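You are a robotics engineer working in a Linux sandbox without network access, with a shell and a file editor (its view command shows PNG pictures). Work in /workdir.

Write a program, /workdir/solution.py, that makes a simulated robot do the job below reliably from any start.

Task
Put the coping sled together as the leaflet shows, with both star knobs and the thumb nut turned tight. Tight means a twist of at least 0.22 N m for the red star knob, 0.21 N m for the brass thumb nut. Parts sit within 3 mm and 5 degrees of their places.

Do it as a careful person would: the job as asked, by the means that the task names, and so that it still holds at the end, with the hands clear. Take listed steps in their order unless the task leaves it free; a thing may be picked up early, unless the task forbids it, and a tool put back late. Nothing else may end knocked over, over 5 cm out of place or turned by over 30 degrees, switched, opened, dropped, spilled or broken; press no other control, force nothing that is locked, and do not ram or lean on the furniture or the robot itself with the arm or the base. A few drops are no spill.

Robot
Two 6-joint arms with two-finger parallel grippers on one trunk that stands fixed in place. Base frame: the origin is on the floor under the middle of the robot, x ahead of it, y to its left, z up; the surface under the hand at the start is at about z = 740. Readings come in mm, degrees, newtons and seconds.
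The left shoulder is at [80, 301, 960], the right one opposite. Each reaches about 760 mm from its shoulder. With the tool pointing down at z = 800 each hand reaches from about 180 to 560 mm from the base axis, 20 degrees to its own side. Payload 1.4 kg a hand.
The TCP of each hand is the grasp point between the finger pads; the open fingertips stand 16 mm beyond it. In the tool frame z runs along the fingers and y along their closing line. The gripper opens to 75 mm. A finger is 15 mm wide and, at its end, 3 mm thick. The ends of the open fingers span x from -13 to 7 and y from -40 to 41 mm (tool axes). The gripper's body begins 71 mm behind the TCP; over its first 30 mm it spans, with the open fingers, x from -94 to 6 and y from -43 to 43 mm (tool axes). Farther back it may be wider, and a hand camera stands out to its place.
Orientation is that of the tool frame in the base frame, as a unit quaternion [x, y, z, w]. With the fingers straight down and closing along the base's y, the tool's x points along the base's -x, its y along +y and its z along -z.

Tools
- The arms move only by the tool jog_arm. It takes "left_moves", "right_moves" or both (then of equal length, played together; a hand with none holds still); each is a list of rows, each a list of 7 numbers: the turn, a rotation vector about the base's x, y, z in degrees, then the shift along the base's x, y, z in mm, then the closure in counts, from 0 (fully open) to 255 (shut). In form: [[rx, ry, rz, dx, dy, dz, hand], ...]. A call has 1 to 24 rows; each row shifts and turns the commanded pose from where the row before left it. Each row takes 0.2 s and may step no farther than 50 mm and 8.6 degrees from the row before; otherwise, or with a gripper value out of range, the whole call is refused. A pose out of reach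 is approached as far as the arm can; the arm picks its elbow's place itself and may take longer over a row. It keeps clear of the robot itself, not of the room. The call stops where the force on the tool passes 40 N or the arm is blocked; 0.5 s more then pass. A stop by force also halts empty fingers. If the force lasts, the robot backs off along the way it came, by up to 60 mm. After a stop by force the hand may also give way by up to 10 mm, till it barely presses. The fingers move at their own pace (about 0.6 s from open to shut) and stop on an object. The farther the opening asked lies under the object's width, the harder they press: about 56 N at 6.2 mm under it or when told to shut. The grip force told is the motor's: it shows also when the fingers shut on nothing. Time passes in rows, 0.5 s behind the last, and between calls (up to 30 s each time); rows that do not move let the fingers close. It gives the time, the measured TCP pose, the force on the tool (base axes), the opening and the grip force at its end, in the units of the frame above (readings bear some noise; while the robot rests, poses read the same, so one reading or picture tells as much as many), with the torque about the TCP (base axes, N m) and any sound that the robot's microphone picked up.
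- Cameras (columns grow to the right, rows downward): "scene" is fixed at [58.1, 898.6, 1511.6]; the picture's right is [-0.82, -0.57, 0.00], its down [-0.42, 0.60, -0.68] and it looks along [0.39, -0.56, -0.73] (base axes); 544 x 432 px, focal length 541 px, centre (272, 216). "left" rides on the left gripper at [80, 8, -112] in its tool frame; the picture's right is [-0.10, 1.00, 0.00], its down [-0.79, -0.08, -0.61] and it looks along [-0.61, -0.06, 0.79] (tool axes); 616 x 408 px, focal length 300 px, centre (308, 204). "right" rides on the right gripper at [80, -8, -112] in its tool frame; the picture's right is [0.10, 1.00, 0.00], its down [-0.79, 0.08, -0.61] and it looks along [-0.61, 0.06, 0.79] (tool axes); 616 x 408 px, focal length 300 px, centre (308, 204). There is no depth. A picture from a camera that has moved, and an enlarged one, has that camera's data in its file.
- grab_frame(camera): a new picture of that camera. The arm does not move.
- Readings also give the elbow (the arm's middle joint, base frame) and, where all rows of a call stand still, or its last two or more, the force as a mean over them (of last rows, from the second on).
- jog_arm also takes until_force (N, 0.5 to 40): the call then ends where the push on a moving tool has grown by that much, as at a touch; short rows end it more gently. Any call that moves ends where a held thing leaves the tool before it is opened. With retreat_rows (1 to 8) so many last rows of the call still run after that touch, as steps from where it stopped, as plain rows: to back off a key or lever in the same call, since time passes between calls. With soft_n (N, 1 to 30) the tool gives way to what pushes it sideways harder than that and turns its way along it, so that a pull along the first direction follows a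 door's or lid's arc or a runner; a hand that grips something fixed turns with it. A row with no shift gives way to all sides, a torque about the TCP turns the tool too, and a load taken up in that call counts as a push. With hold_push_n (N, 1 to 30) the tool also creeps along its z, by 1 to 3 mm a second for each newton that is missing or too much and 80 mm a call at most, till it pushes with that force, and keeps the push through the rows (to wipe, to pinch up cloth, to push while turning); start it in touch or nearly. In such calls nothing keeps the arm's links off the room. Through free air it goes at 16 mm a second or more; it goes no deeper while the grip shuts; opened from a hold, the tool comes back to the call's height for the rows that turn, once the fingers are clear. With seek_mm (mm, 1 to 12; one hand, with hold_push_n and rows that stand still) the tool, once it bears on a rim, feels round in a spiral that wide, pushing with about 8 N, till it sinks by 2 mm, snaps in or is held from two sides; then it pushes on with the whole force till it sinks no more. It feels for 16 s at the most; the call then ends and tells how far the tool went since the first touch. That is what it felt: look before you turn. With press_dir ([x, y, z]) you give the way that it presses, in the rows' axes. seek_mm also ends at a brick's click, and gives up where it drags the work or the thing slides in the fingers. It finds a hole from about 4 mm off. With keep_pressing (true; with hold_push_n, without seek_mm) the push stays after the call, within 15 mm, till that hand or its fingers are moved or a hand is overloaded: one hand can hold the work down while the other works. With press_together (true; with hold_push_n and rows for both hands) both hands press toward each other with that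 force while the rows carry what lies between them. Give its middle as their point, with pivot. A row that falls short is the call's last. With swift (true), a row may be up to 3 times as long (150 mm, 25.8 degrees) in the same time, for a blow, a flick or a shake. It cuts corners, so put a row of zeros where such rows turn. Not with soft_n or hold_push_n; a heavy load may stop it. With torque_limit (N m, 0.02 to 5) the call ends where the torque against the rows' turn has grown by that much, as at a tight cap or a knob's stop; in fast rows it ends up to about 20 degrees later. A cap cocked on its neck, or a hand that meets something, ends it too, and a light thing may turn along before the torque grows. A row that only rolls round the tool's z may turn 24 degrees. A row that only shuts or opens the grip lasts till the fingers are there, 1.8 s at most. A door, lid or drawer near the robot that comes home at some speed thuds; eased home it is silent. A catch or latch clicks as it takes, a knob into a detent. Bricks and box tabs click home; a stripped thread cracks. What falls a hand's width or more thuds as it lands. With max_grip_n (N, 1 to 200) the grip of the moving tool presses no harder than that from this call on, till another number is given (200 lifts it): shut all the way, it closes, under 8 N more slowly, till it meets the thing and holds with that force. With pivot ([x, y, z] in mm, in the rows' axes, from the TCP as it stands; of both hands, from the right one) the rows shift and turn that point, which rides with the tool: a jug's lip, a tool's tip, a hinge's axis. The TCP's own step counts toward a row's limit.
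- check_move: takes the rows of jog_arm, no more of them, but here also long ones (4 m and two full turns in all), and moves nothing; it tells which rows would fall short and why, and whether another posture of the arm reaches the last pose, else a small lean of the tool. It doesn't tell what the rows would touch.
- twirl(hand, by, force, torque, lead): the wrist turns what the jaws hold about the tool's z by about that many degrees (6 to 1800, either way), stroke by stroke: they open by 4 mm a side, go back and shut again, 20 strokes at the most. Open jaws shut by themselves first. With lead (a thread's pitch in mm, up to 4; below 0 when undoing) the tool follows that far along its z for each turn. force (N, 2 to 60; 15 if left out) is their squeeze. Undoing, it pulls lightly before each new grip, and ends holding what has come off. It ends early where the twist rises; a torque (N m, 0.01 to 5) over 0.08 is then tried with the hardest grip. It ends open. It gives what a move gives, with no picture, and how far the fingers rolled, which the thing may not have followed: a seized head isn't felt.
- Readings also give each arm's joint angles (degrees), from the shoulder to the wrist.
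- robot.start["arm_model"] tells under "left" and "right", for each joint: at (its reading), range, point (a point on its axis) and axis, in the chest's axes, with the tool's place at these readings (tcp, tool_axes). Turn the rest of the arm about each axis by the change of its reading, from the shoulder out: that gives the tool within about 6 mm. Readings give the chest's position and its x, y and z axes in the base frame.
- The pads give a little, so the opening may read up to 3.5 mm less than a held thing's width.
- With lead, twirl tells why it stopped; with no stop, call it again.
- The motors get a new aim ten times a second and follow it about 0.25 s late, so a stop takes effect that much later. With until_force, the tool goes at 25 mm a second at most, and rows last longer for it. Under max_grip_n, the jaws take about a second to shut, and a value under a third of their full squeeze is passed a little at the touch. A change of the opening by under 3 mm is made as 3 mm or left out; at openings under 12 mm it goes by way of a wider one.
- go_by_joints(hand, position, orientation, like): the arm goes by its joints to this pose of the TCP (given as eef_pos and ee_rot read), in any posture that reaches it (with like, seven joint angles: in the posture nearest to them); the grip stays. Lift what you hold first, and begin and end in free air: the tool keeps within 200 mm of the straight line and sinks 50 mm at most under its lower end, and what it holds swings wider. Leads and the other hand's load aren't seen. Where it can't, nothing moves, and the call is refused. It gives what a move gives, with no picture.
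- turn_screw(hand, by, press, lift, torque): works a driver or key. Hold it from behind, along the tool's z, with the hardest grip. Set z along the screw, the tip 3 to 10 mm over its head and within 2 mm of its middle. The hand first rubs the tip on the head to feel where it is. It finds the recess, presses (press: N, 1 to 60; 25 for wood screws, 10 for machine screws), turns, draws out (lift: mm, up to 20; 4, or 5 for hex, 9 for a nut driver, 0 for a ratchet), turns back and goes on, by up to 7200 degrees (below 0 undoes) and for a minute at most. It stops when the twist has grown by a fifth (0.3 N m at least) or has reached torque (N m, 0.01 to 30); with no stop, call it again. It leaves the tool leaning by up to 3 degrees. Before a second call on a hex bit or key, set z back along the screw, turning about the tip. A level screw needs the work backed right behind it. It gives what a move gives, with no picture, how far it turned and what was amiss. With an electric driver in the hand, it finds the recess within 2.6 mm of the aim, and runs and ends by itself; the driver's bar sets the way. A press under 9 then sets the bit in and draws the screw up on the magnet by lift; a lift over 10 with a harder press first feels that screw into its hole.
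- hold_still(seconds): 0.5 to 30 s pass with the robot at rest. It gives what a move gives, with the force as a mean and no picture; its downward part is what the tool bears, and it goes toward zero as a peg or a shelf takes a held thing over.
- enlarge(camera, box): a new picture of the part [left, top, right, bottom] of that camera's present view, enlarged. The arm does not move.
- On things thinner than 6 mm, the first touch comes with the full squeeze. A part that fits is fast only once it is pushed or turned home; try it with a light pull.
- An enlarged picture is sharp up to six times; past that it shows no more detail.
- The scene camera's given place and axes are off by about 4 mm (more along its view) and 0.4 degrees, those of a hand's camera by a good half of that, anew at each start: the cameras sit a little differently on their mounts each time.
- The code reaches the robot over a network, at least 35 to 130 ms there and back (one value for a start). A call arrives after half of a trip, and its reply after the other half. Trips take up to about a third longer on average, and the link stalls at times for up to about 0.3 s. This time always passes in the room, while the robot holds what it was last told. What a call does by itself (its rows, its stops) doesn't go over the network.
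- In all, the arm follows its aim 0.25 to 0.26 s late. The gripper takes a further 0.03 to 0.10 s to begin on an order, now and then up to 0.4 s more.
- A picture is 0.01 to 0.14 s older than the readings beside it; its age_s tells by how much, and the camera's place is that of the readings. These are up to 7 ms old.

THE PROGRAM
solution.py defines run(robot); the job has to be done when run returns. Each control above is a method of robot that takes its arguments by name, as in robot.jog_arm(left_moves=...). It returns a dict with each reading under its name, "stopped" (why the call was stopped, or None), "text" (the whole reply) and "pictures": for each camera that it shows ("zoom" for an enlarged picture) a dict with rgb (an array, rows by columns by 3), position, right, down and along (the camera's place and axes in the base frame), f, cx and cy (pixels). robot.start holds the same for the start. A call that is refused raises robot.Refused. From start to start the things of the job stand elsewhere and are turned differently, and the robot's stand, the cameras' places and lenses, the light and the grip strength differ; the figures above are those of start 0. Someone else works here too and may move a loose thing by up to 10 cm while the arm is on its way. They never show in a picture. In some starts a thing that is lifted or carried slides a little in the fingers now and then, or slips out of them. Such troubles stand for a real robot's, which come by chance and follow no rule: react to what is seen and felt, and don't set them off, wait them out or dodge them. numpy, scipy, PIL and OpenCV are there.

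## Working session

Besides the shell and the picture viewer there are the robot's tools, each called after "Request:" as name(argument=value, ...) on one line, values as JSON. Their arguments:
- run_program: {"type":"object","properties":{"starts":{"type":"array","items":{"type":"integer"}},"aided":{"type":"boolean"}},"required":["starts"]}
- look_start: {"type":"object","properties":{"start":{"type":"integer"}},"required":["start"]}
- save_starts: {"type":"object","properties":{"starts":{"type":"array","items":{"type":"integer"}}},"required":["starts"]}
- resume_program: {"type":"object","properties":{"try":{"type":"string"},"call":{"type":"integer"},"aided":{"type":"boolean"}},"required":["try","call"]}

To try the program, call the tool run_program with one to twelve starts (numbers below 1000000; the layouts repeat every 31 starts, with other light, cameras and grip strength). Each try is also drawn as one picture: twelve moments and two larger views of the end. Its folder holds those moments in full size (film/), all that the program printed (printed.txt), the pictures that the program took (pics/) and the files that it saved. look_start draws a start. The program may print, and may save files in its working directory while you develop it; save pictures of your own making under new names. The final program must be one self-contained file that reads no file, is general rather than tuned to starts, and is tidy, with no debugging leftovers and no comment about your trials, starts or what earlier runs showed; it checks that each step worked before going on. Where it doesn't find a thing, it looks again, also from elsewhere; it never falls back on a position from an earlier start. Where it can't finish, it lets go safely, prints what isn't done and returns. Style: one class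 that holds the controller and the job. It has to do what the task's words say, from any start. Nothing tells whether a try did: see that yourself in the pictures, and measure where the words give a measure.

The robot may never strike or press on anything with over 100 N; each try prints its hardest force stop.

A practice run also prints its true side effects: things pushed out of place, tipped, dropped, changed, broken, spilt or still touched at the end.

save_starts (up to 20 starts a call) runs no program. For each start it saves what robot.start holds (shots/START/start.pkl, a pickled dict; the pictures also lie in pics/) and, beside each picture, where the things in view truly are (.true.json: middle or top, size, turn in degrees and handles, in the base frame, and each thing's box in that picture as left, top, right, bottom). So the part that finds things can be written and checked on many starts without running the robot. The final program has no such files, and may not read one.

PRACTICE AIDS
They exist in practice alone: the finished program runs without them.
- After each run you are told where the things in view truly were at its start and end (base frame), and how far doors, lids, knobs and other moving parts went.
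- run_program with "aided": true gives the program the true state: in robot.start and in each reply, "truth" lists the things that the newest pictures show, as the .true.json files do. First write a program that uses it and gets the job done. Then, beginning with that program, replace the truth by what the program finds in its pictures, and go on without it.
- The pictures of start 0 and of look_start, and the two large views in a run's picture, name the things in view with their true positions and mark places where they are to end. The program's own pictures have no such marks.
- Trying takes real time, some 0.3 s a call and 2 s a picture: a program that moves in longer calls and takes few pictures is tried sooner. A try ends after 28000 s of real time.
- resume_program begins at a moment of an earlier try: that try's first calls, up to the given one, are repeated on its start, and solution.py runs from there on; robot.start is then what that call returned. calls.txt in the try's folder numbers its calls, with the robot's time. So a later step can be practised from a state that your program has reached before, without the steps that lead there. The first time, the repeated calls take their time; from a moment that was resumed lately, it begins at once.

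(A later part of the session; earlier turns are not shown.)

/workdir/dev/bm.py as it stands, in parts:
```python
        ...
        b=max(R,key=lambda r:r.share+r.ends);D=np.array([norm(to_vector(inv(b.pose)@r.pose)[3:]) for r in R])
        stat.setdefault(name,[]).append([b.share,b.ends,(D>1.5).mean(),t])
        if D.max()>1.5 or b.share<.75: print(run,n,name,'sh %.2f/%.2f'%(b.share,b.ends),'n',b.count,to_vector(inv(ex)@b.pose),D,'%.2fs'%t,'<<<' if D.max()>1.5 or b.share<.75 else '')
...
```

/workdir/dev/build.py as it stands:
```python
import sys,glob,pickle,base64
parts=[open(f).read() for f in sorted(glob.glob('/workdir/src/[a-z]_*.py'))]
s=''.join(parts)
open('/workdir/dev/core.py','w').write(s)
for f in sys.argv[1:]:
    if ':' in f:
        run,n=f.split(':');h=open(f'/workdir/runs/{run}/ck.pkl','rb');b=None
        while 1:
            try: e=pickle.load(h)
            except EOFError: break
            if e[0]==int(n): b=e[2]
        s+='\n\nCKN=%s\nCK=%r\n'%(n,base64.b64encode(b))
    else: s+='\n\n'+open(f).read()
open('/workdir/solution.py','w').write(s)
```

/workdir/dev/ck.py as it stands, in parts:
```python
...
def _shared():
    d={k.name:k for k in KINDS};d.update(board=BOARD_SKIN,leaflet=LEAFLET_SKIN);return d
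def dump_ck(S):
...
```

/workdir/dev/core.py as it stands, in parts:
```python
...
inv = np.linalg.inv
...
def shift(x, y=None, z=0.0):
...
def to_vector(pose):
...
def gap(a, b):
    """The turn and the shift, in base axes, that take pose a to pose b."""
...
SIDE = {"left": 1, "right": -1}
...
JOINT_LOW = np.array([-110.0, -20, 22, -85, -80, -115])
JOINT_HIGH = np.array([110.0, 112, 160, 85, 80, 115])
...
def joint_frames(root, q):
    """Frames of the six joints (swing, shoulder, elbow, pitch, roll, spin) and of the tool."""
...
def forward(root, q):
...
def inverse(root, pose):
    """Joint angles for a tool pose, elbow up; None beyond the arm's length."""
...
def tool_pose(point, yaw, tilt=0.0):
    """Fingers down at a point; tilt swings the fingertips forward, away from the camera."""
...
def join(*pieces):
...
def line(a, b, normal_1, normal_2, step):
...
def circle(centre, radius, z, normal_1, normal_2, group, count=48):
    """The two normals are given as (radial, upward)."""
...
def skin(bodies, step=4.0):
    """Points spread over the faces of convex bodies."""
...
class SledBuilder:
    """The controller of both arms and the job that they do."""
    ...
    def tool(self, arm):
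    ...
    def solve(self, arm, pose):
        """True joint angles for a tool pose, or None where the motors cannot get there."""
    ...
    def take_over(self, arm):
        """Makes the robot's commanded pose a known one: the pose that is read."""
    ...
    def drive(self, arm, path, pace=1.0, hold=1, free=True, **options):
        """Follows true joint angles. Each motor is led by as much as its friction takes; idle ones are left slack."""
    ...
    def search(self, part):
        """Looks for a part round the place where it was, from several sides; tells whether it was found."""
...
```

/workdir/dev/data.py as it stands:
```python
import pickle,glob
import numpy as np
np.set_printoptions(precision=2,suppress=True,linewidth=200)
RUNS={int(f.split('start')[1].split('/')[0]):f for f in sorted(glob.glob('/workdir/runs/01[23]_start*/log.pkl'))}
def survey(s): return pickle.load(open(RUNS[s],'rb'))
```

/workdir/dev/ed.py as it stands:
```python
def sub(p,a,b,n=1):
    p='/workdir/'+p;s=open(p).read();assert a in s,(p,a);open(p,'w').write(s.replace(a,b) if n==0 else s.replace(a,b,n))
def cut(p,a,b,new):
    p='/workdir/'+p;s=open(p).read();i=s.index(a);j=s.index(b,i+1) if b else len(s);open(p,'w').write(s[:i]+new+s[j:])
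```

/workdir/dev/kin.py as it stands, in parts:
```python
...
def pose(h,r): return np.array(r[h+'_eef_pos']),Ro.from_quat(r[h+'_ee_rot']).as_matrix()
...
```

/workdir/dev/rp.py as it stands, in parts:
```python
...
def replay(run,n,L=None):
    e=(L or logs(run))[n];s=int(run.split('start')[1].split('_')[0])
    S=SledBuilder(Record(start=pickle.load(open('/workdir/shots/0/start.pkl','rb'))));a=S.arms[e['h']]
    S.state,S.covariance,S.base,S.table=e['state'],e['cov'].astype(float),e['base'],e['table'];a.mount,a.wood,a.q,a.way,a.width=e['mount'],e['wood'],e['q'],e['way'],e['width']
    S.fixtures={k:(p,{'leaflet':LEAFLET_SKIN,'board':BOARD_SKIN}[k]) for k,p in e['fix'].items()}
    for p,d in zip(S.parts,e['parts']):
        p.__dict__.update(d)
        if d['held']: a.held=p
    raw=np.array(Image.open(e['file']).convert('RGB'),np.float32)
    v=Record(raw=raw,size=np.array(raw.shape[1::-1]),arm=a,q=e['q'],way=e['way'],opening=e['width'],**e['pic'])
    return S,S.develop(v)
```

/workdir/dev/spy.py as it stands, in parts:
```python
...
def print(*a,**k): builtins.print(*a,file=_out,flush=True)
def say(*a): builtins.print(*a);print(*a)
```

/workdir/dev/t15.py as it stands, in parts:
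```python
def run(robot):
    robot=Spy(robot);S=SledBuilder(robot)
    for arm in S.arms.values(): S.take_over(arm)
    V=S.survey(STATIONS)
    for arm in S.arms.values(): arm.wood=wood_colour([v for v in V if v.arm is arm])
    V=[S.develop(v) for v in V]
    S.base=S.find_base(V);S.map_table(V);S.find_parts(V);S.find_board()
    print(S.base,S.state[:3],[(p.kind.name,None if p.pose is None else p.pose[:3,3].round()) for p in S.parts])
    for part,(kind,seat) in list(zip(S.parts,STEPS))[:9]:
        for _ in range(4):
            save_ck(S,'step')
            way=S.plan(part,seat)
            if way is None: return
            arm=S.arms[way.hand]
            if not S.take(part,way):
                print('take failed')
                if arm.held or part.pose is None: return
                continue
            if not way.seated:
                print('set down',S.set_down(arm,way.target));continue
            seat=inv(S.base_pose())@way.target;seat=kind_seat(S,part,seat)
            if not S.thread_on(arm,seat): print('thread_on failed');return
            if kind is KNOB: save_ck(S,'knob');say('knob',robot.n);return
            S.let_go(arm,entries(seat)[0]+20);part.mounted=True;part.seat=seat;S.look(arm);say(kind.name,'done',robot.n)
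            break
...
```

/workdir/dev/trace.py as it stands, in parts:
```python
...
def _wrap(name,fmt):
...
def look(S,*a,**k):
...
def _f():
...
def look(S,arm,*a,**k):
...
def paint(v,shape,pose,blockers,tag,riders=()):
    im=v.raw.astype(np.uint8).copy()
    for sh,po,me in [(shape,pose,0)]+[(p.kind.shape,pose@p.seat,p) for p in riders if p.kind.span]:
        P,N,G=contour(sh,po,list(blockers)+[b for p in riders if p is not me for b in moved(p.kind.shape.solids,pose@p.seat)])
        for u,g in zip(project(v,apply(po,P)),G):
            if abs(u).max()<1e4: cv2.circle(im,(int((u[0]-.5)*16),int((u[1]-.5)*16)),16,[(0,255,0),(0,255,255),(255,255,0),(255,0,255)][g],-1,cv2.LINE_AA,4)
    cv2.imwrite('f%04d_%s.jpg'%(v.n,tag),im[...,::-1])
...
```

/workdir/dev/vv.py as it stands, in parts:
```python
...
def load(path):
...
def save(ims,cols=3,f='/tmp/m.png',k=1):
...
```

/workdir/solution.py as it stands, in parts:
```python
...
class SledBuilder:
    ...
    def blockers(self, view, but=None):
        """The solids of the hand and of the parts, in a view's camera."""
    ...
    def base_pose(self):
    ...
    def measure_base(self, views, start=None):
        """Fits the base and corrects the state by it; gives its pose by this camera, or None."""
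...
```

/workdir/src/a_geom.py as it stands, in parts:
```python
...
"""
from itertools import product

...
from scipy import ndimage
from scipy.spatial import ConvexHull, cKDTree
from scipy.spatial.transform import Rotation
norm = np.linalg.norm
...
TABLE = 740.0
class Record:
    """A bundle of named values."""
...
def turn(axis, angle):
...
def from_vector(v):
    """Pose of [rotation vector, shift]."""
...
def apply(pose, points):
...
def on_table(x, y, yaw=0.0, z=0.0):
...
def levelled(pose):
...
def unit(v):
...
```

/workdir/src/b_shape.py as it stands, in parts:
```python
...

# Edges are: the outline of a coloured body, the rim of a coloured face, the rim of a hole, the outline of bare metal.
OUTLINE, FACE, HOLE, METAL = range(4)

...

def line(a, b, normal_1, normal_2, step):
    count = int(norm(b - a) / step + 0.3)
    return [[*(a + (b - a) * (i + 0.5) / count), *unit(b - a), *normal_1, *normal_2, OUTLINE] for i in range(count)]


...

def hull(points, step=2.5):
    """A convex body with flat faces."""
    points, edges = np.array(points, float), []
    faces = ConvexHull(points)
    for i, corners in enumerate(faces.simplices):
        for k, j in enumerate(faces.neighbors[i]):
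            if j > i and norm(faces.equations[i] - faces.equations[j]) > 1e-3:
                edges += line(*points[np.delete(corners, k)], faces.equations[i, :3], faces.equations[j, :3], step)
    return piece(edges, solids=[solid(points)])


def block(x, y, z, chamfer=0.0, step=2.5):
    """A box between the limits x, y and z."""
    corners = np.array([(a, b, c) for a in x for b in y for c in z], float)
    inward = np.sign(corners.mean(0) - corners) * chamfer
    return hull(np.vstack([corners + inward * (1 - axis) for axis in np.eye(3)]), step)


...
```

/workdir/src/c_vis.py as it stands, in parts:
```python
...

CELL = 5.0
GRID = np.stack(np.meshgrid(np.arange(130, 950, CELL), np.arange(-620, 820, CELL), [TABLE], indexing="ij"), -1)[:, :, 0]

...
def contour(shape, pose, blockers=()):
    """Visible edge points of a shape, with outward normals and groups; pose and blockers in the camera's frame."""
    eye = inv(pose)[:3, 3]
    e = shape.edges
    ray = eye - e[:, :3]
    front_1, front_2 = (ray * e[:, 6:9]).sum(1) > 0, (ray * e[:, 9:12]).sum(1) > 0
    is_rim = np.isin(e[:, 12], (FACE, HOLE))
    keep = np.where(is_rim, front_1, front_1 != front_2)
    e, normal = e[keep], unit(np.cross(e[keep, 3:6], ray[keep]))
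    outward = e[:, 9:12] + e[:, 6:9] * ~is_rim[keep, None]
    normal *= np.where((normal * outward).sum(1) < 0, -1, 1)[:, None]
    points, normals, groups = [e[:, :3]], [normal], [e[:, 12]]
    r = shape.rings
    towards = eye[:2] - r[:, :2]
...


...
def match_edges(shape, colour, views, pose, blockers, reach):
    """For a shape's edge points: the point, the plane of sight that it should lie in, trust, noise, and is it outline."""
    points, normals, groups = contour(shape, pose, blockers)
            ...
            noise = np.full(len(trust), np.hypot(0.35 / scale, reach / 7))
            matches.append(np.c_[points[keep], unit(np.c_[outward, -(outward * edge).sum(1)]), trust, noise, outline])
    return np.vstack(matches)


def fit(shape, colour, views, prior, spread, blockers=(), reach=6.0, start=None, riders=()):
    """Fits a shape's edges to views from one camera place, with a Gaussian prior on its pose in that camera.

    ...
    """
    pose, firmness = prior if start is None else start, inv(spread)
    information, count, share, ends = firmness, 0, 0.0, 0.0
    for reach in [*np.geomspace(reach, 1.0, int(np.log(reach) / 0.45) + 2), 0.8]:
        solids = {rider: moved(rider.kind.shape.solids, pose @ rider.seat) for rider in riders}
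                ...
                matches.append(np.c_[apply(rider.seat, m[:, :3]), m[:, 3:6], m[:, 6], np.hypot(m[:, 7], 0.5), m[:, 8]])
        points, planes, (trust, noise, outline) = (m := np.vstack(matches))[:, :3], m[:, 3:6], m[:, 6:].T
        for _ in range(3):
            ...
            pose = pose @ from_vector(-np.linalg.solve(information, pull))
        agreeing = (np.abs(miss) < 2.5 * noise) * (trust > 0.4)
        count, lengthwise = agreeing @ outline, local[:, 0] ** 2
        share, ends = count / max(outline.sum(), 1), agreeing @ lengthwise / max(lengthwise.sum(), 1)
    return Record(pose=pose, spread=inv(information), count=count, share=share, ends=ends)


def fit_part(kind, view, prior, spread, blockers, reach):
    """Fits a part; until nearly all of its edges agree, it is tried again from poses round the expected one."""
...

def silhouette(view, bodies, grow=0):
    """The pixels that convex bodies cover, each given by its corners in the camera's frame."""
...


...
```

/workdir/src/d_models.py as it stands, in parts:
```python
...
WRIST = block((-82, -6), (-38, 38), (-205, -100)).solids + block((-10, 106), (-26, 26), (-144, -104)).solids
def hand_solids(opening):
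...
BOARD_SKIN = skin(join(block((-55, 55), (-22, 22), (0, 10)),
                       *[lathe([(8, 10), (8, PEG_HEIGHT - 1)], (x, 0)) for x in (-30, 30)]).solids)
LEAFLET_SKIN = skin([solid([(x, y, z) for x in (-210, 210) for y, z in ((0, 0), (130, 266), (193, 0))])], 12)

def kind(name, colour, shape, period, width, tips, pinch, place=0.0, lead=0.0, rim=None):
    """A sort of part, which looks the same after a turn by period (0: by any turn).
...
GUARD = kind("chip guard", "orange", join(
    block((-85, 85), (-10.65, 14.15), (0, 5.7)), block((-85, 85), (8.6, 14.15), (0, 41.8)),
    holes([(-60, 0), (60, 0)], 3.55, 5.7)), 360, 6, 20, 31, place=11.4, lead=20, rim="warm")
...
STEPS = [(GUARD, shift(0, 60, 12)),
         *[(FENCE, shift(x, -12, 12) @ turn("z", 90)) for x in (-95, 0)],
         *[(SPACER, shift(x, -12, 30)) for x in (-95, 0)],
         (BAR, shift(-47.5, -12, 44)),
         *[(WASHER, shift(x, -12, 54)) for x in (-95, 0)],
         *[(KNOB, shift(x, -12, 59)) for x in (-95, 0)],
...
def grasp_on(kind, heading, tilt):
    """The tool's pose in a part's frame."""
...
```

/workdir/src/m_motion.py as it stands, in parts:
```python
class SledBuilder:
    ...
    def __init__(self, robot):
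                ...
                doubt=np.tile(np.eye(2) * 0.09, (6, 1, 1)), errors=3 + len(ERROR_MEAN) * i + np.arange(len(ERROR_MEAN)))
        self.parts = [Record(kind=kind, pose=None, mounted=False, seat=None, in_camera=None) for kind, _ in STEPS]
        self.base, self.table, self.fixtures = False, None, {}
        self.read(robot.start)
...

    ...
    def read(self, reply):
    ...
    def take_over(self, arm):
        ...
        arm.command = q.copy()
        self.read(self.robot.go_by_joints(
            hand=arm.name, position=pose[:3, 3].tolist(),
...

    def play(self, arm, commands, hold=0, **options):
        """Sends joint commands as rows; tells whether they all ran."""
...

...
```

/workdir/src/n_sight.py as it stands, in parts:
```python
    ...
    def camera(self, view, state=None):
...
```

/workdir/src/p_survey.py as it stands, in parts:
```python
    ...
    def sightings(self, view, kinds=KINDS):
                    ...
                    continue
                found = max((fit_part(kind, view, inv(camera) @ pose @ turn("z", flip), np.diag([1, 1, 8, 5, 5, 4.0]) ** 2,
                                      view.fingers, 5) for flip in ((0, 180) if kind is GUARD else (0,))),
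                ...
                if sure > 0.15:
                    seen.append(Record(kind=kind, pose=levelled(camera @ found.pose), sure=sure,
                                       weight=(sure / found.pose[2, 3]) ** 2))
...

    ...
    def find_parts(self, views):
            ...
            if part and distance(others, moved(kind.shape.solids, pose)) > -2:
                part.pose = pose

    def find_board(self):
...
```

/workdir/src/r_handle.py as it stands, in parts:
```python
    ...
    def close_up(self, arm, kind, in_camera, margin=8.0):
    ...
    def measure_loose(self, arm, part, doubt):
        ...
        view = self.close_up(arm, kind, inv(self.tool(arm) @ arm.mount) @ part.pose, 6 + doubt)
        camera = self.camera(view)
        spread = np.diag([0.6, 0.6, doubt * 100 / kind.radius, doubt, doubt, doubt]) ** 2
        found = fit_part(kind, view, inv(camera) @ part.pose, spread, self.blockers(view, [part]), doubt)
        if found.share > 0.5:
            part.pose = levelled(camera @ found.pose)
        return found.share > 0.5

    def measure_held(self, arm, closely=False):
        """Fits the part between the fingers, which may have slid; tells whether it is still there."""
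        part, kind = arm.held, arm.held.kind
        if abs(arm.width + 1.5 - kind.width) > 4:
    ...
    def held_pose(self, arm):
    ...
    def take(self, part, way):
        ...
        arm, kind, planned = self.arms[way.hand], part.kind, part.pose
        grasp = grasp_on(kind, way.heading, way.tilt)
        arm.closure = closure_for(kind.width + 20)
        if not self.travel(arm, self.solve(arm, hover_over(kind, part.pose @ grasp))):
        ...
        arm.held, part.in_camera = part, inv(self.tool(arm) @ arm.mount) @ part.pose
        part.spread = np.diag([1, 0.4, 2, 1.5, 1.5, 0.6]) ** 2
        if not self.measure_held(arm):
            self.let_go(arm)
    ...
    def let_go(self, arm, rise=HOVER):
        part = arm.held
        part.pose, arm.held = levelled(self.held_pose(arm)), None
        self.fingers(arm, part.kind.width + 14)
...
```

```bash
cd /workdir && cat > /tmp/e.py <<'E'
import rp,vv
from rp import *
np.set_printoptions(precision=1,suppress=True,linewidth=200)
ims=[];fe=vv.find_edges
def spy(view,pixels,outward,reach,colour,outline):
    o,t=fe(view,pixels,outward,reach,colour,outline);im=view.raw.astype(np.uint8).copy()
    for p,n,a,b in zip(pixels,outward,o,t):
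        q=p+a*n;cv2.line(im,tuple((p*16-8).astype(int)),tuple((q*16-8).astype(int)),(int(255*(1-b)),int(255*b),0),1,cv2.LINE_AA,4);cv2.circle(im,tuple((q*16-8).astype(int)),12,(255,255,255),-1,cv2.LINE_AA,4)
    ims.append(im[:,150:450]);return o,t
vv.find_edges=spy
S,v=replay('025_start15',40);p=S.parts[0];ex=inv(S.camera(v))@p.pose;print(p.pose[:3,3])
r=fit(GUARD.shape,'warm',[v],ex,np.diag([.6,.6,3,3,3,3])**2,v.fingers,4);print(to_vector(inv(ex)@r.pose),r.share,r.ends)
r=fit(GUARD.shape,'warm',[v],ex,np.diag([.6,.6,3,3,3,3])**2,v.fingers,4,ex@shift(-5.8,1.9,6.7));print(to_vector(inv(ex)@r.pose),r.share,r.ends)
save(ims,len(ims)//2)
E
dev/py /tmp/e.py
```

```text
[542.2 512.  736.6]
[-1.6 -0.1  0.1  0.9 -0.9 -7.2] 0.8646616541353384 0.4659262197368135
[ 0.5 -0.1  0.2 -5.8  1.9  6.7] 0.9625468164794008 0.9996732714679012
```

View /tmp/m.png

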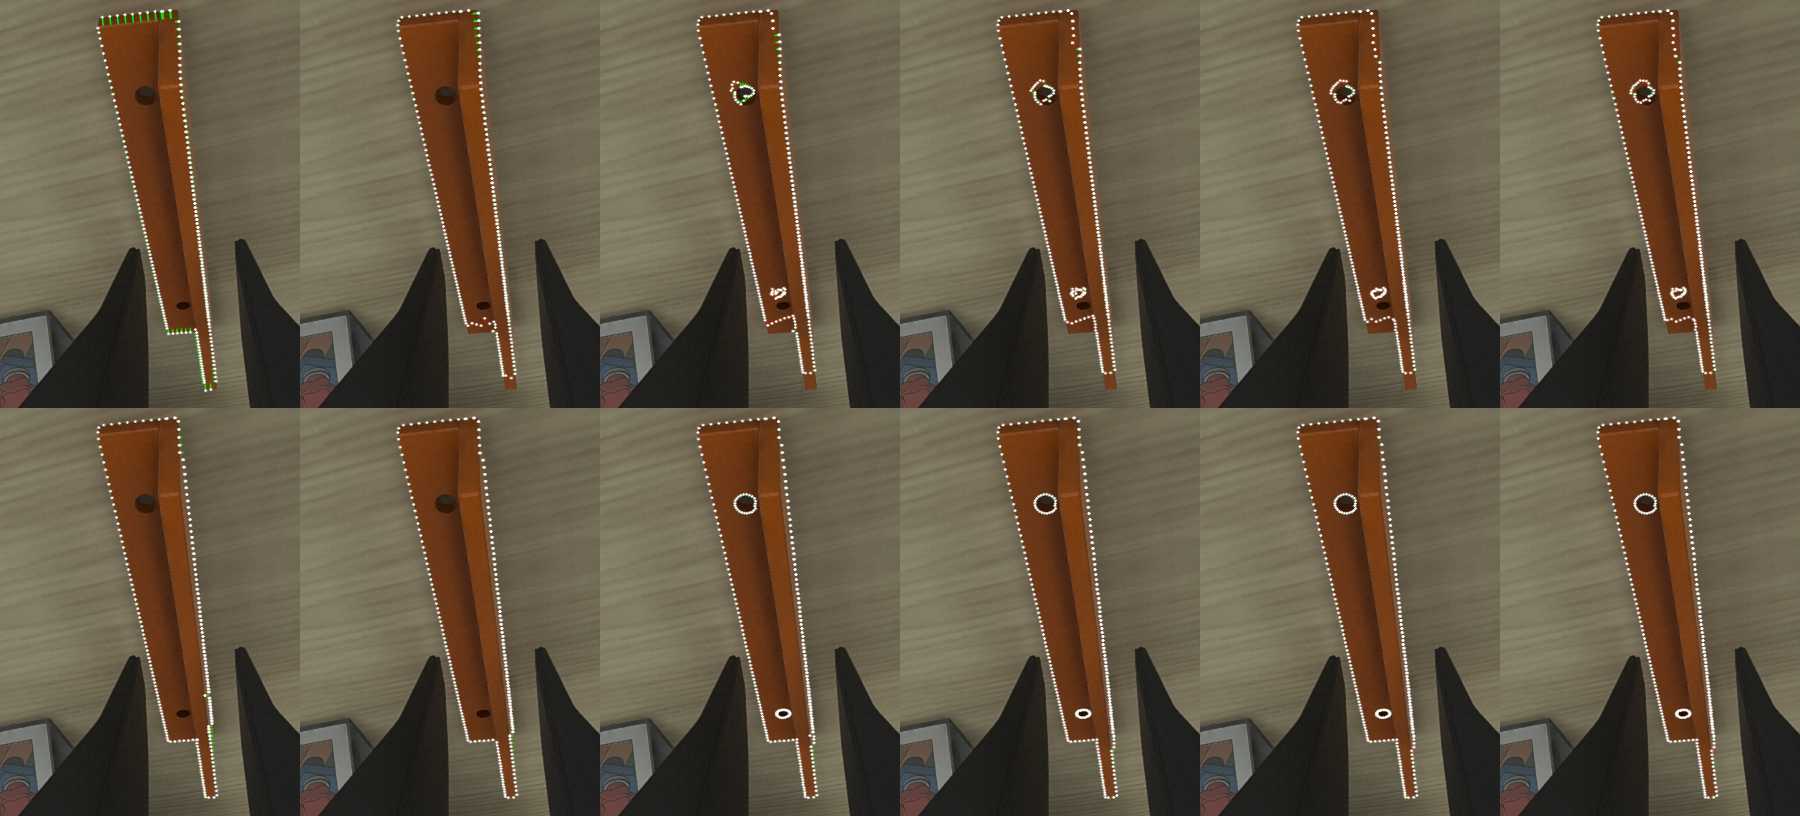

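```bash
cd /workdir && cat > /tmp/e.py <<'E'
from ed import *
sub('src/b_shape.py','''# Edges are: the outline of a coloured body, the rim of a coloured face, the rim of a hole, the outline of bare metal.
OUTLINE, FACE, HOLE, METAL = range(4)''','''# Edges are: the outline of a coloured body, the rim of a coloured face, the rim of a hole, the outline of bare metal,
# and the edges of a tall face, which takes the colour of the table where it is seen nearly edge-on.
OUTLINE, FACE, HOLE, METAL, WALL = range(5)''')
sub('src/b_shape.py','def line(a, b, normal_1, normal_2, step):','def line(a, b, normal_1, normal_2, step, group):')
sub('src/b_shape.py','*normal_1, *normal_2, OUTLINE] for','*normal_1, *normal_2, group] for')
sub('src/b_shape.py','def hull(points, step=2.5):','def hull(points, step=2.5, group=OUTLINE):')
sub('src/b_shape.py','*points[np.delete(corners, k)], faces.equations[i, :3], faces.equations[j, :3], step)','*points[np.delete(corners, k)], *faces.equations[[i, j], :3], step, group)')
sub('src/b_shape.py','chamfer=0.0, step=2.5):','chamfer=0.0, step=2.5, group=OUTLINE):')
sub('src/b_shape.py','for axis in np.eye(3)]), step)','for axis in np.eye(3)]), step, group)')
sub('src/d_models.py','block((-85, 85), (-10.65, 14.15), (0, 5.7)), block((-85, 85), (8.6, 14.15), (0, 41.8)),','block((-85, 85), (-10.65, 9), (0, 5.7)), block((-85, 85), (8.6, 14.15), (0, 41.8), group=WALL),')
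cut('src/c_vis.py','    ray = eye - e[:, :3]','    r = shape.rings','''    ray = unit(eye - e[:, :3])
    facing = np.c_[(ray * e[:, 6:9]).sum(1), (ray * e[:, 9:12]).sum(1)]
    is_rim = np.isin(e[:, 12], (FACE, HOLE))
    grazed = (e[:, 12] == WALL) & ((facing > 0) & (facing < 0.16)).any(1)
    keep = np.where(is_rim, facing[:, 0] > 0, grazed | (facing.prod(1) < 0))
    normal = unit(np.cross(e[:, 3:6], ray))
    normal *= np.where((normal * (e[:, 9:12] + e[:, 6:9] * ~is_rim[:, None])).sum(1) < 0, -1, 1)[:, None]
    points, normals, groups = [e[keep, :3]], [normal[keep]], [np.where((e[:, 12] == WALL) & ~grazed, OUTLINE, e[:, 12])[keep]]
''')
sub('src/c_vis.py','trust, noise, and is it outline."""','trust, noise, group."""')
sub('src/c_vis.py','.sum(1)]), trust, noise, outline])','.sum(1)]), trust, noise, groups[keep]])')
cut('src/c_vis.py','        points, planes, (trust','        agreeing =','''        points, planes, (trust, noise, groups) = (m := np.vstack(matches))[:, :3], m[:, 3:6], m[:, 6:].T
        outline, swells, swell = 1.0 * (groups <= FACE), np.eye(5)[groups.astype(int)], np.zeros(5)
        for _ in range(3):
            miss = (apply(pose, points) * planes).sum(1) + swells @ swell
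            local = planes @ pose[:3, :3]
            rates = np.c_[np.radians(np.cross(points, local)), local, swells]
            weight = trust / (1 + (miss / noise) ** 2 / 2) / (2 * noise) ** 2
            information = rates.T * weight @ rates + firmness
            pull = rates.T @ (weight * miss) + firmness @ np.r_[to_vector(inv(prior) @ pose), swell]
            step = -np.linalg.solve(information, pull)
            pose, swell = pose @ from_vector(step[:6]), swell + step[6:]
''')
sub('src/c_vis.py','''    pose, firmness = prior if start is None else start, inv(spread)
    information, count, share, ends = firmness, 0, 0.0, 0.0
''','''    pose, firmness = prior if start is None else start, inv(block_diag(spread, np.eye(5) * EDGE_SWELL ** 2))
''')
sub('src/c_vis.py','spread=inv(information),','spread=inv(information)[:6, :6], swell=swell,')
sub('src/c_vis.py','CELL = 5.0\n','EDGE_SWELL = 0.15\nCELL = 5.0\n')
sub('src/a_geom.py','from scipy.spatial import Con','from scipy.linalg import block_diag\nfrom scipy.spatial import Con')
sub('dev/vv.py','(255,0,255)][g]','(255,0,255),(0,0,255)][g]');sub('dev/trace.py','(255,0,255)][g]','(255,0,255),(0,0,255)][g]')
sub('dev/bm.py','(D>1.5).mean(),t]','(D>1.5).mean(),t,*b.swell]')
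E
dev/py /tmp/e.py;  dev/py dev/bm.py "measure_loose measure_held" 025_start15 025_start1 025_start7 025_start5 020_start15 020_start1| cut -c1-150
```

```text
025_start15 42 loose chip guard sh 0.81/0.51 n 66.0 [ 0.1  0.4 -0.2 -5.6  2.1 11.3] [ 1.1  0.5 13.3  0. ] 0.71s <<<
025_start15 45 held chip guard sh 0.44/0.14 n 54.0 [-1.2  1.4 -0.4 -2.9 -1.3  4.7] [10.   9.8  8.6  0. ] 0.45s <<<
025_start15 54 loose chip guard sh 0.70/0.40 n 70.0 [ -1.8   0.6  -0.  -11.3  -0.5  -2.8] [1.6 0.  2.  1.7] 0.69s <<<
025_start15 57 held chip guard sh 0.52/0.22 n 51.0 [-4.2  2.1 -1.3 -2.6 -7.3 -2.6] [ 1.4  0.  12.3  8.5] 0.24s <<<
025_start15 64 held chip guard sh 0.53/0.23 n 41.0 [-0.1 -0.1  0.  -0.1  0.1  1.1] [0.  6.7 5.4 6. ] 0.44s <<<
025_start7 40 loose chip guard sh 0.76/0.62 n 95.0 [-0.  -0.5  0.   0.4  0.  -0.6] [0.6 2.2 0.  3.9] 0.61s <<<
025_start7 173 loose spacer sh 1.00/1.00 n 64.0 [-0.1  0.1 -0.  -1.  -0.8  1.5] [0.  0.2 1.6 2.2] 0.03s <<<
loose chip guard 16 [0.94, 0.88, 0.09, 0.21, 0.04, 0.0, 0.07, 0.0, 0.08] [0.7, 0.4]
held chip guard 12 [0.87, 0.79, 0.17, 0.11, 0.05, 0.0, 0.02, 0.0, 0.1] [0.44, 0.14]
loose fence block 15 [1.0, 1.0, 0.0, 0.03, 0.03, 0.0, 0.02, 0.0, 0.0] [1.0, 1.0]
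held fence block 14 [0.98, 0.99, 0.0, 0.02, 0.06, 0.0, 0.03, 0.0, 0.0] [0.94, 0.97]
loose spacer 14 [1.0, 1.0, 0.04, 0.03, 0.03, 0.0, -0.01, 0.0, 0.0] [1.0, 1.0]
held spacer 15 [1.0, 1.0, 0.0, 0.02, 0.02, 0.0, -0.01, 0.0, 0.0] [1.0, 1.0]
loose clamp bar 4 [0.99, 0.99, 0.0, 0.07, -0.1, 0.0, -0.06, 0.0, 0.0] [0.98, 0.97]
held clamp bar 5 [0.99, 0.92, 0.0, 0.19, -0.05, 0.0, -0.06, 0.0, 0.0] [0.98, 0.82]
```

```bash
cd /workdir && cat > dev/t18.py <<'E'
def run(robot):
    S=SledBuilder(robot);rng=np.random.default_rng(0);out=[]
    for a in S.arms.values():
        S.take_over(a);S.drive(a,[inverse(a.root,tool_pose([250,SIDE[a.name]*480,980],SIDE[a.name]*40))])
    a=S.arms['left'];S.drive(a,[inverse(a.root,tool_pose([430,250,900],0,10))]);q0=a.command.copy()
    while len(out)<500:
        P=tool_pose([rng.uniform(190,420),rng.uniform(-220,620),rng.uniform(750,950)],rng.uniform(-180,180),rng.uniform(-15,55))
        q=inverse(a.root,P)
        if q is None or (q<JOINT_LOW).any() or (q>JOINT_HIGH).any(): continue
        Q=np.linspace(q0,q,25);F=[forward(a.root,x) for x in Q]
        try: t=robot.check_move(left_moves=[[*map(float,gap(u,v)),0] for u,v in zip(F,F[1:])])['text']
        except robot.Refused as e: t='refused %s'%e
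        out.append((Q,t))
    import pickle;pickle.dump(out,open('log.pkl','wb'))
E
python3 dev/build.py dev/t18.py && echo ok
```

```text
ok
```

Request:
run_program(starts=[0])

```text
start 0: the program ran to its end; ended at 30 s after 505 calls; force stops 0; side effects: none; picture: runs/026_start0/film.png
truly, at the start (base frame, mm): green sled base middle [435.0, 268.0, 787.0], turned -92.0 degrees; cherry fence block middle [485.0, 508.0, 749.0], turned -10.0 degrees; black spacer middle [454.0, -141.0, 747.0], turned 162.0 degrees; thick steel washer middle [412.0, 23.0, 759.0], turned -86.0 degrees; cherry fence block middle [351.0, 458.0, 749.0], turned -98.0 degrees; black spacer middle [376.0, 94.0, 747.0], turned 131.0 degrees; thick steel washer middle [417.0, -37.0, 759.0], turned -86.0 degrees; blue clamp bar middle [371.0, 634.0, 745.0], turned -143.0 degrees; walnut grip middle [292.0, 158.0, 775.0], turned 109.0 degrees; orange chip guard middle [623.0, 531.0, 761.0], turned -170.0 degrees; red star knob middle [317.0, 285.0, 752.0], turned -7.0 degrees; red star knob middle [490.0, 84.0, 752.0], turned 45.0 degrees; leaflet middle [665.0, 239.0, 873.0], turned -88.0 degrees; peg board middle [414.0, -7.0, 751.0], turned -86.0 degrees
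truly, at the end (base frame, mm): green sled base middle [435.0, 268.0, 787.0], turned -92.0 degrees; cherry fence block middle [485.0, 508.0, 749.0], turned -10.0 degrees; black spacer middle [454.0, -141.0, 747.0], turned 162.0 degrees; thick steel washer middle [412.0, 23.0, 759.0], turned -86.0 degrees; cherry fence block middle [351.0, 458.0, 749.0], turned -98.0 degrees; black spacer middle [376.0, 94.0, 747.0], turned 131.0 degrees; thick steel washer middle [417.0, -37.0, 759.0], turned -86.0 degrees; blue clamp bar middle [371.0, 634.0, 745.0], turned -143.0 degrees; walnut grip middle [292.0, 158.0, 775.0], turned 109.0 degrees; orange chip guard middle [623.0, 531.0, 761.0], turned -170.0 degrees; red star knob middle [317.0, 285.0, 752.0], turned -7.0 degrees; red star knob middle [490.0, 84.0, 752.0], turned 45.0 degrees; leaflet middle [665.0, 239.0, 873.0], turned -88.0 degrees; peg board middle [414.0, -7.0, 751.0], turned -86.0 degrees; red rosette middle [215.0, -710.0, 753.0], turned 180.0 degrees; notched maple strip middle [145.0, -730.0, 749.0], turned -90.0 degrees
```

```bash
cd /workdir && cat > /tmp/e.py <<'E'
import pickle,re,collections
L=pickle.load(open('/workdir/runs/026_start0/log.pkl','rb'))
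C=collections.Counter(re.sub(r'[\d.]+','N',t)[:150] for _,t in L)
for k,v in C.most_common(12): print(v,repr(k))
print([t for _,t in L if 'body' in t][0][:700])
E
dev/py /tmp/e.py
```

```text
470 'every row is in reach'
10 "left hand would fall short: row N, N (row N: the arm would meet the robot's body; short by N mm and N degrees; no clear posture reaches the last pose "
10 "left hand would fall short: row N (row N: the arm would meet the robot's body; short by N mm and N degrees; no clear posture reaches the last pose fro"
6 "left hand would fall short: row N, N, N (row N: the arm would meet the robot's body; short by N mm and N degrees; no clear posture reaches the last po"
2 "left hand would fall short: row N, N, N, N (row N: the arm would meet the robot's body; short by N mm and N degrees; no clear posture reaches the last"
1 "left hand would fall short: row N, N, N, N, N, N, N, N, N (row N: the arm would meet the robot's body; short by N mm and N degrees; no clear posture r"
1 "left hand would fall short: row N, N, N, N, N, N (row N: the arm would meet the robot's body; short by N mm and N degrees; no clear posture reaches th"
left hand would fall short: row 22, 23, 24 (row 22: the arm would meet the robot's body; short by 6.0 mm and 1.0 degrees; no clear posture reaches the last pose from here)
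```

```bash
cd /workdir && cat > /tmp/e.py <<'E'
from vv import *
import re
np.set_printoptions(precision=0,suppress=True,linewidth=200)
L=pickle.load(open('/workdir/runs/026_start0/log.pkl','rb'));root=shift(60,300,960)
B=[];G=[]
for Q,t in L:
    m=re.search(r'row (\d+)',t);k=int(m.group(1)) if m and 'body' in t else 99
    if k<99: B.append(Q[k])
    G+=[Q[min(k-1,24)]]
for q in B:
    F=joint_frames(root,q);print(q,'tcp',F[-1][:3,3],'cam',apply(F[-1],(90,0,-120)),'pitch',F[3][:3,3],'wr',F[4][:3,3])
pickle.dump((B,G),open('/tmp/bg.pkl','wb'))
E
dev/py /tmp/e.py
```

```text
[-48.  17. 137.  26.   4.  98.] tcp [213.  84. 774.] cam [150.   9. 888.] pitch [ 233.  110. 1017.] wr [233. 110. 943.]
[-73.   1. 146. -13.  29.  24.] tcp [221. -11. 864.] cam [101.  79. 865.] pitch [ 120.  102. 1051.] wr [ 135.   51. 1000.]
[-43.  15. 142.  -5.   8.  15.] tcp [296. 100. 777.] cam [173. 157. 841.] pitch [ 236.  139. 1010.] wr [260. 116. 944.]
[-64.  20. 130. -11.  34.  30.] tcp [302. -29. 831.] cam [161.  22. 836.] pitch [ 183.   45. 1026.] wr [204.   1. 970.]
[-65.   8. 137.  35.  31.  90.] tcp [207.  99. 815.] cam [ 82.  39. 873.] pitch [ 165.   79. 1055.] wr [165.  79. 981.]
[ 13. -10. 154.  34.   1.  32.] tcp [201. 312. 815.] cam [132. 245. 931.] pitch [ 223.  337. 1058.] wr [226. 337. 984.]
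[-63.  48.  83.  41.  23.  69.] tcp [294. -95. 778.] cam [ 164. -114.  851.] pitch [ 262.  -92. 1021.] wr [ 267. -101.  948.]
[-63.  27. 124.  -1.   5.   9.] tcp [248. -45. 779.] cam [164.  65. 837.] pitch [ 203.   24. 1009.] wr [220.  -9. 944.]
[-66.  41.  97.  44.   5. -44.] tcp [246. -14. 783.] cam [269.  63. 909.] pitch [ 222.  -68. 1019.] wr [221. -66. 945.]
[-35.   7. 149.   1.   1.   3.] tcp [277. 152. 786.] cam [165. 220. 859.] pitch [ 230.  183. 1023.] wr [254. 166. 956.]
[-69.  29.  93.  50.  -2. -13.] tcp [197. -53. 866.] cam [183.  53. 972.] pitch [ 196.  -63. 1110.] wr [ 200.  -72. 1037.]
[-64.   6. 143. -15. -12. -11.] tcp [199. -38. 846.] cam [173. 108. 862.] pitch [ 160.   99. 1043.] wr [183.  51. 992.]
[-38.   3. 152.  16.  15.  58.] tcp [227. 175. 782.] cam [114. 132. 871.] pitch [ 212.  180. 1027.] wr [221. 173. 954.]
[ 33.   3. 151.  29.  -8.  64.] tcp [230. 334. 796.] cam [237. 265. 929.] pitch [ 223.  406. 1028.] wr [220. 403. 954.]
[-69.  68.  47.  60.   7.  51.] tcp [ 230. -181.  767.] cam [ 127. -148.  871.] pitch [ 243. -179. 1012.] wr [ 246. -186.  938.]
[-54.  25. 127.  21. -15. -61.] tcp [238.  48. 767.] cam [291. 156. 855.] pitch [ 237.   60. 1012.] wr [243.  52. 938.]
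[-75.  49.  76.  42.  17.  51.] tcp [ 205. -163.  801.] cam [  86. -116.  879.] pitch [ 181. -138. 1044.] wr [ 186. -155.  972.]
[-59.  13. 145. -22.  32.  28.] tcp [305.  31. 823.] cam [162.  76. 824.] pitch [ 177.  104. 1012.] wr [204.  60. 959.]
[-39.  14. 135.  35.  36.  72.] tcp [281. 204. 805.] cam [174. 111. 854.] pitch [ 263.  136. 1037.] wr [260. 139. 963.]
[-58.  11. 131.  39.   4. -65.] tcp [235. 120. 826.] cam [278. 188. 953.] pitch [ 204.   72. 1063.] wr [203.  73. 989.]
[-73.  51.  57.  67.  -0.  -3.] tcp [ 193. -135.  863.] cam [169. -37. 975.] pitch [ 198. -157. 1107.] wr [ 200. -163. 1033.]
[ 21.  11. 150.  10.   1.   8.] tcp [251. 373. 763.] cam [157. 319. 866.] pitch [ 254.  376. 1007.] wr [265. 380. 934.]
[-59.  29. 116.  36.  16.  94.] tcp [235.  15. 778.] cam [137. -53. 870.] pitch [ 233.   12. 1024.] wr [233.  13. 950.]
[-58.  27. 119.  16.  37.  60.] tcp [319.  16. 798.] cam [174.  -5. 831.] pitch [ 233.   22. 1024.] wr [245.   2. 953.]
[ 47.  -1. 141.  40.   0.  19.] tcp [191. 422. 837.] cam [154. 339. 956.] pitch [ 208.  462. 1077.] wr [ 209.  462. 1003.]
[ 25.   5. 157.  19.  -2.  80.] tcp [232. 324. 771.] cam [254. 242. 895.] pitch [ 219.  374. 1010.] wr [219. 373. 936.]
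[ 55.   8. 145.  27.  -6.  78.] tcp [230. 441. 795.] cam [281. 382. 923.] pitch [ 186.  481. 1030.] wr [186. 481. 956.]
[-74.  80.  23.  69.   2.  18.] tcp [ 200. -202.  764.] cam [ 141. -115.  871.] pitch [ 209. -211. 1008.] wr [ 212. -220.  935.]
[-56.  21. 128.  28.   7. -78.] tcp [276.  90. 793.] cam [322. 153. 921.] pitch [ 222.   59. 1028.] wr [225.  55. 954.]
[-44.  -3. 145.  22. -29. -57.] tcp [205.  90. 834.] cam [243. 225. 885.] pitch [ 207.  156. 1068.] wr [223. 142. 997.]
```

```bash
cd /workdir && cat > /tmp/e.py <<'E'
from vv import *
np.set_printoptions(precision=0,suppress=True,linewidth=200)
B,G=pickle.load(open('/tmp/bg.pkl','rb'));root=shift(60,300,960)
H=np.vstack([b.points for b in hand_solids(75)+WRIST])
def f(q):
    P=apply(forward(root,q),H);return P[P[:,0].argmin()]
print('bad');print(' '.join(str(p) for p in sorted((f(q) for q in B),key=lambda p:-p[0])))
g=sorted((f(q) for q in G),key=lambda p:p[0]);print('good');print(' '.join(str(p) for p in g[:45]))
print([(x,sum(p[0]<x for p in g)) for x in (130,150,170,190,210)])
E
dev/py /tmp/e.py; grep -n "" runs/025_start5/log.txt | tail -2 | cut -c1-100; cat > /tmp/e.py <<'E'
from rp import *
np.set_printoptions(precision=0,suppress=True,linewidth=200)
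S,v=replay('025_start5',121);H=np.vstack([b.points for b in hand_solids(75)+WRIST]);T=shift(0,0,-40)@S.tool(v.arm);P=apply(T,H);print(S.solve(v.arm,T),P[P[:,0].argmin()],T[:3,3],apply(T,(90,0,-120)))
E
dev/py /tmp/e.py
```

```text
bad
[160.  62. 845.] [158. 430. 847.] [154. -86. 840.] [152.   5. 840.] [150. 402. 834.] [143.  16. 840.] [139. 114. 871.] [139. 145. 854.] [136. -92. 867.] [135.  54. 927.] [134. -45. 931.] [131.  70. 885.] [131. 210. 875.] [ 131. -138.  930.] [129.   3. 887.] [128.  70. 850.] [127. 332. 887.] [126.  60. 826.] [125.   8. 838.] [124. 335. 980.] [119.  13. 910.] [117. 472. 851.] [ 109. -114.  893.] [104. -44. 888.] [102. 252. 954.] [ 101. -166.  892.] [ 84. 149. 889.] [ 62.  75. 867.] [  54. -132.  895.] [ 47.  52. 885.]
good
[ 30. 472. 865.] [ 36. 514. 929.] [ 39. 625. 900.] [ 40.  17. 934.] [ 51. -34. 914.] [ 53. -62. 889.] [ 55. 584. 946.] [ 57.  52. 892.] [  60. -152. 1006.] [ 64. 576. 909.] [  65. -113. 1097.] [ 69. 108. 935.] [  70. -179.  925.] [ 72. 144. 983.] [  73.   77. 1016.] [ 74.  74. 872.] [  75. -124.  901.] [  76.  594. 1029.] [ 78. 525. 871.] [ 79. -64. 968.] [ 79.  45. 881.] [ 80. 533. 798.] [ 81.  57. 964.] [  82.   85. 1056.] [ 82.  62. 982.] [ 87. 589. 982.] [ 87. 671. 976.] [ 88. -94. 904.] [ 89.  92. 922.] [ 92. -90. 878.] [ 94. -59. 904.] [ 94. 148. 894.] [ 94. 466. 875.] [ 95. 644. 903.] [ 95. 549. 954.] [ 97. 455. 947.] [ 99. 446. 884.] [ 99. 570. 937.] [101. 124. 909.] [105. 441. 962.] [106. 499. 931.] [106.  39. 903.] [108. 581. 998.] [ 108.  -79. 1001.] [ 110. -117.  978.]
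[(130, np.int64(69)), (150, np.int64(121)), (170, np.int64(180)), (190, np.int64(223)), (210, np.int64(276))]
39:[121 114s] measure_loose sh 1.00/1.00 n 120 d [-0.1 -0.2 -0.1  0.4  0.   0.4]
40:   #122 jog_arm: left hand out of reach, approached as far as the arm can: row 4 (row 4: the arm 
[ -4.   4. 155.   6.  -1.  -3.] [124. 271. 885.] [267. 279. 775.] [148. 294. 866.]
```

```bash
cd /workdir && cat > /tmp/e.py <<'E'
from vv import *
np.set_printoptions(precision=0,suppress=True,linewidth=200)
B,G=pickle.load(open('/tmp/bg.pkl','rb'));root=shift(60,300,960);B.append(np.array([-4,4,155,6,-1,-3.]))
H=skin(hand_solids(75)+WRIST,12)
PB=[apply(forward(root,q),H) for q in B];PG=[apply(forward(root,q),H) for q in G]
res=[]
for X,Y,Z in product(range(140,215,10),(440,480,520),range(850,940,10)):
    hit=lambda P:((P[:,0]<X)&(abs(P[:,1])<Y)&(P[:,2]<Z)).any()
    res.append((sum(not hit(P) for P in PB),sum(hit(P) for P in PG),X,Y,Z))
for k in range(0,12): print(min((r for r in res if r[0]==k),default=None))
X,Y,Z=170,480,880
for q,P in zip(B,PB):
    if not ((P[:,0]<X)&(abs(P[:,1])<Y)&(P[:,2]<Z)).any(): print(q,P[P[:,0].argmin()],forward(root,q)[:3,3])
E
dev/py /tmp/e.py
```

```text
(0, np.int64(41), 170, 440, 860)
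(1, np.int64(36), 160, 440, 870)
(2, np.int64(27), 160, 440, 860)
(3, np.int64(25), 170, 440, 850)
(4, np.int64(53), 150, 440, 920)
(5, np.int64(37), 150, 440, 890)
(6, np.int64(14), 160, 440, 850)
(7, np.int64(31), 150, 440, 880)
(8, np.int64(36), 140, 440, 930)
(9, np.int64(24), 150, 440, 870)
(10, np.int64(18), 150, 440, 860)
(11, np.int64(24), 140, 480, 880)
```

```bash
cd /workdir && cat > /tmp/e.py <<'E'
from ed import *
sub('src/d_models.py','LEAFLET_SKIN =','TRUNK_SKIN = skin(block((100, 166), (-440, 440), (60, 118)).solids, 12)\nLEAFLET_SKIN =')
sub('src/m_motion.py','self.base, self.table, self.fixtures = False, None, {}','self.base, self.table, self.fixtures = False, None, {"trunk": (on_table(0, 0), TRUNK_SKIN)}')
sub('src/m_motion.py','Record(kind=kind, pose=None, mounted=False, seat=None, in_camera=None) for kind, _ in STEPS]','Record(kind=kind, pose=None, level=0.0, spread=None, in_camera=None, mounted=False, seat=None)\n                      for kind, _ in STEPS]')
cut('src/m_motion.py','        self.read(self.robot.go_by_joints(','    def play','''        with suppress(self.robot.Refused):
            self.read(self.robot.go_by_joints(
                hand=arm.name, position=pose[:3, 3].tolist(),
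                orientation=Rotation.from_matrix(pose[:3, :3]).as_quat().tolist(),
                like=[float(a) for a in (-s * q[0], q[1], 0, q[2], q[3], 90 + s * q[4], s * q[5])]))

''')
sub('src/a_geom.py','from itertools','from contextlib import suppress\nfrom itertools')
sub('dev/ck.py','leaflet=LEAFLET_SKIN','leaflet=LEAFLET_SKIN,trunk=TRUNK_SKIN');sub('dev/rp.py',"'board':BOARD_SKIN","'board':BOARD_SKIN,'trunk':TRUNK_SKIN")
sub('src/c_vis.py','def silhouette','''def fit_lying(kind, view, prior, spread, blockers, reach):
    """Fits a loose part; the guard may lie either way round."""
    found = fit_part(kind, view, prior, spread, blockers, reach)
    if kind is GUARD and found.share + found.ends < 1.85:
        other = fit_part(kind, view, prior @ shift(0, 3.5) @ turn("z", 180), spread, blockers, reach)
        return other if other.share + other.ends > found.share + found.ends + 0.1 else found
    return found


def silhouette''')
cut('src/p_survey.py','                found = max((fit_part','                sure =','''                found = fit_lying(kind, view, inv(camera) @ pose, np.diag([1, 1, 8, 5, 5, 3.0]) ** 2, view.fingers, 5)
''')
sub('src/p_survey.py','seen.append(Record(kind=kind, pose=levelled(camera @ found.pose), sure=sure,','seen.append(Record(kind=kind, pose=levelled(camera @ found.pose), level=pose[2, 3] - TABLE, sure=sure,')
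sub('src/p_survey.py','                part.pose = pose\n','                part.pose, part.level = pose, group[0].level\n')
cut('src/r_handle.py','        camera = self.camera(view)\n        spread = np.diag([0.6','    def measure_held','''        camera = self.camera(view)
        ray = part.pose[:3, 3] - camera[:3, 3]
        resting = shift(ray * (TABLE + part.level - part.pose[2, 3]) / ray[2]) @ part.pose
        spread = np.diag([0.5, 0.5, doubt * 100 / kind.radius, doubt, doubt, 2]) ** 2
        found = fit_lying(kind, view, inv(camera) @ resting, spread, self.blockers(view, [part]), doubt + 1)
        if found.share > 0.6:
            part.pose, part.spread = levelled(camera @ found.pose), found.spread
        return found.share > 0.6

''')
sub('src/r_handle.py','        part.spread = np.diag([1, 0.4, 2, 1.5, 1.5, 0.6]) ** 2\n','        part.spread = part.spread + np.diag([1, 0.3, 2, 1, 1.5, 0.5]) ** 2\n')
sub('src/r_handle.py','''        grasp = grasp_on(kind, way.heading, way.tilt)
''','''        grasp = shift(0, 0, max(0.7 - kind.tips - part.level, 0)) @ grasp_on(kind, way.heading, way.tilt)
''')
sub('src/r_handle.py','part.pose, arm.held = levelled(self.held_pose(arm)), None','part.pose, part.level, arm.held = levelled(self.held_pose(arm)), 0.0, None')
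open('/workdir/src/r_handle.py','a').write('''
    def check_seat(self, arm, part, seat):
        """Looks at a part that was left on the base; tells whether it sits on its seat, and notes just how."""
        kind, part.pose = part.kind, self.base_pose() @ seat
        views = [self.look(arm), self.close_up(arm, kind, inv(self.tool(arm) @ arm.mount) @ part.pose, 12)]
        base = self.measure_base(views)
        expected = inv(self.camera(views[1])) @ (self.base_pose() if base is None else base) @ seat
        spread = np.diag([0.7, 0.7, 0.7 if kind.span else 30, 0.7, 0.7, 2]) ** 2
        found = fit_part(kind, views[1], expected, spread, self.blockers(views[1], [part]), 4)
        miss = to_vector(inv(expected) @ found.pose)
        part.mounted = found.share > 0.5 and norm(miss[3:5]) < 2.5 and abs(miss[5]) < 3 and norm(miss[:2]) < 4
        part.seat = seat @ shift(*miss[3:5].clip(-0.7, 0.7)) @ turn("z", miss[2])
        return part.mounted
''')
sub('dev/t15.py',"part.mounted=True;part.seat=seat;S.look(arm);say(kind.name,'done',robot.n)","ok=S.check_seat(arm,part,seat);part.mounted=True;say(kind.name,'done',ok,robot.n,robot.clock)")
open('/workdir/dev/trace.py','a').write("_wrap('check_seat',lambda S,r,*a:'%s %s'%(r,_f()))\n")
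E
dev/py /tmp/e.py && python3 dev/build.py dev/spy.py dev/ck.py dev/trace.py dev/t15.py && cat dev/t15.py | tail -14 && dev/py -c "exec(open('solution.py').read())" && echo ok; rm -f log.txt
```

```text
            if not S.take(part,way):
                print('take failed')
                if arm.held or part.pose is None: return
                continue
            if not way.seated:
                print('set down',S.set_down(arm,way.target));continue
            seat=inv(S.base_pose())@way.target;seat=kind_seat(S,part,seat)
            if not S.thread_on(arm,seat): print('thread_on failed');return
            if kind is KNOB: save_ck(S,'knob');say('knob',robot.n);return
            S.let_go(arm,entries(seat)[0]+20);ok=S.check_seat(arm,part,seat);part.mounted=True;say(kind.name,'done',ok,robot.n,robot.clock)
            break
def kind_seat(S,part,seat):
    s=STEPS[[p is part for p in S.parts].index(True)][1]
    return nearest_twin(part.kind,s,seat,True)
ok
```

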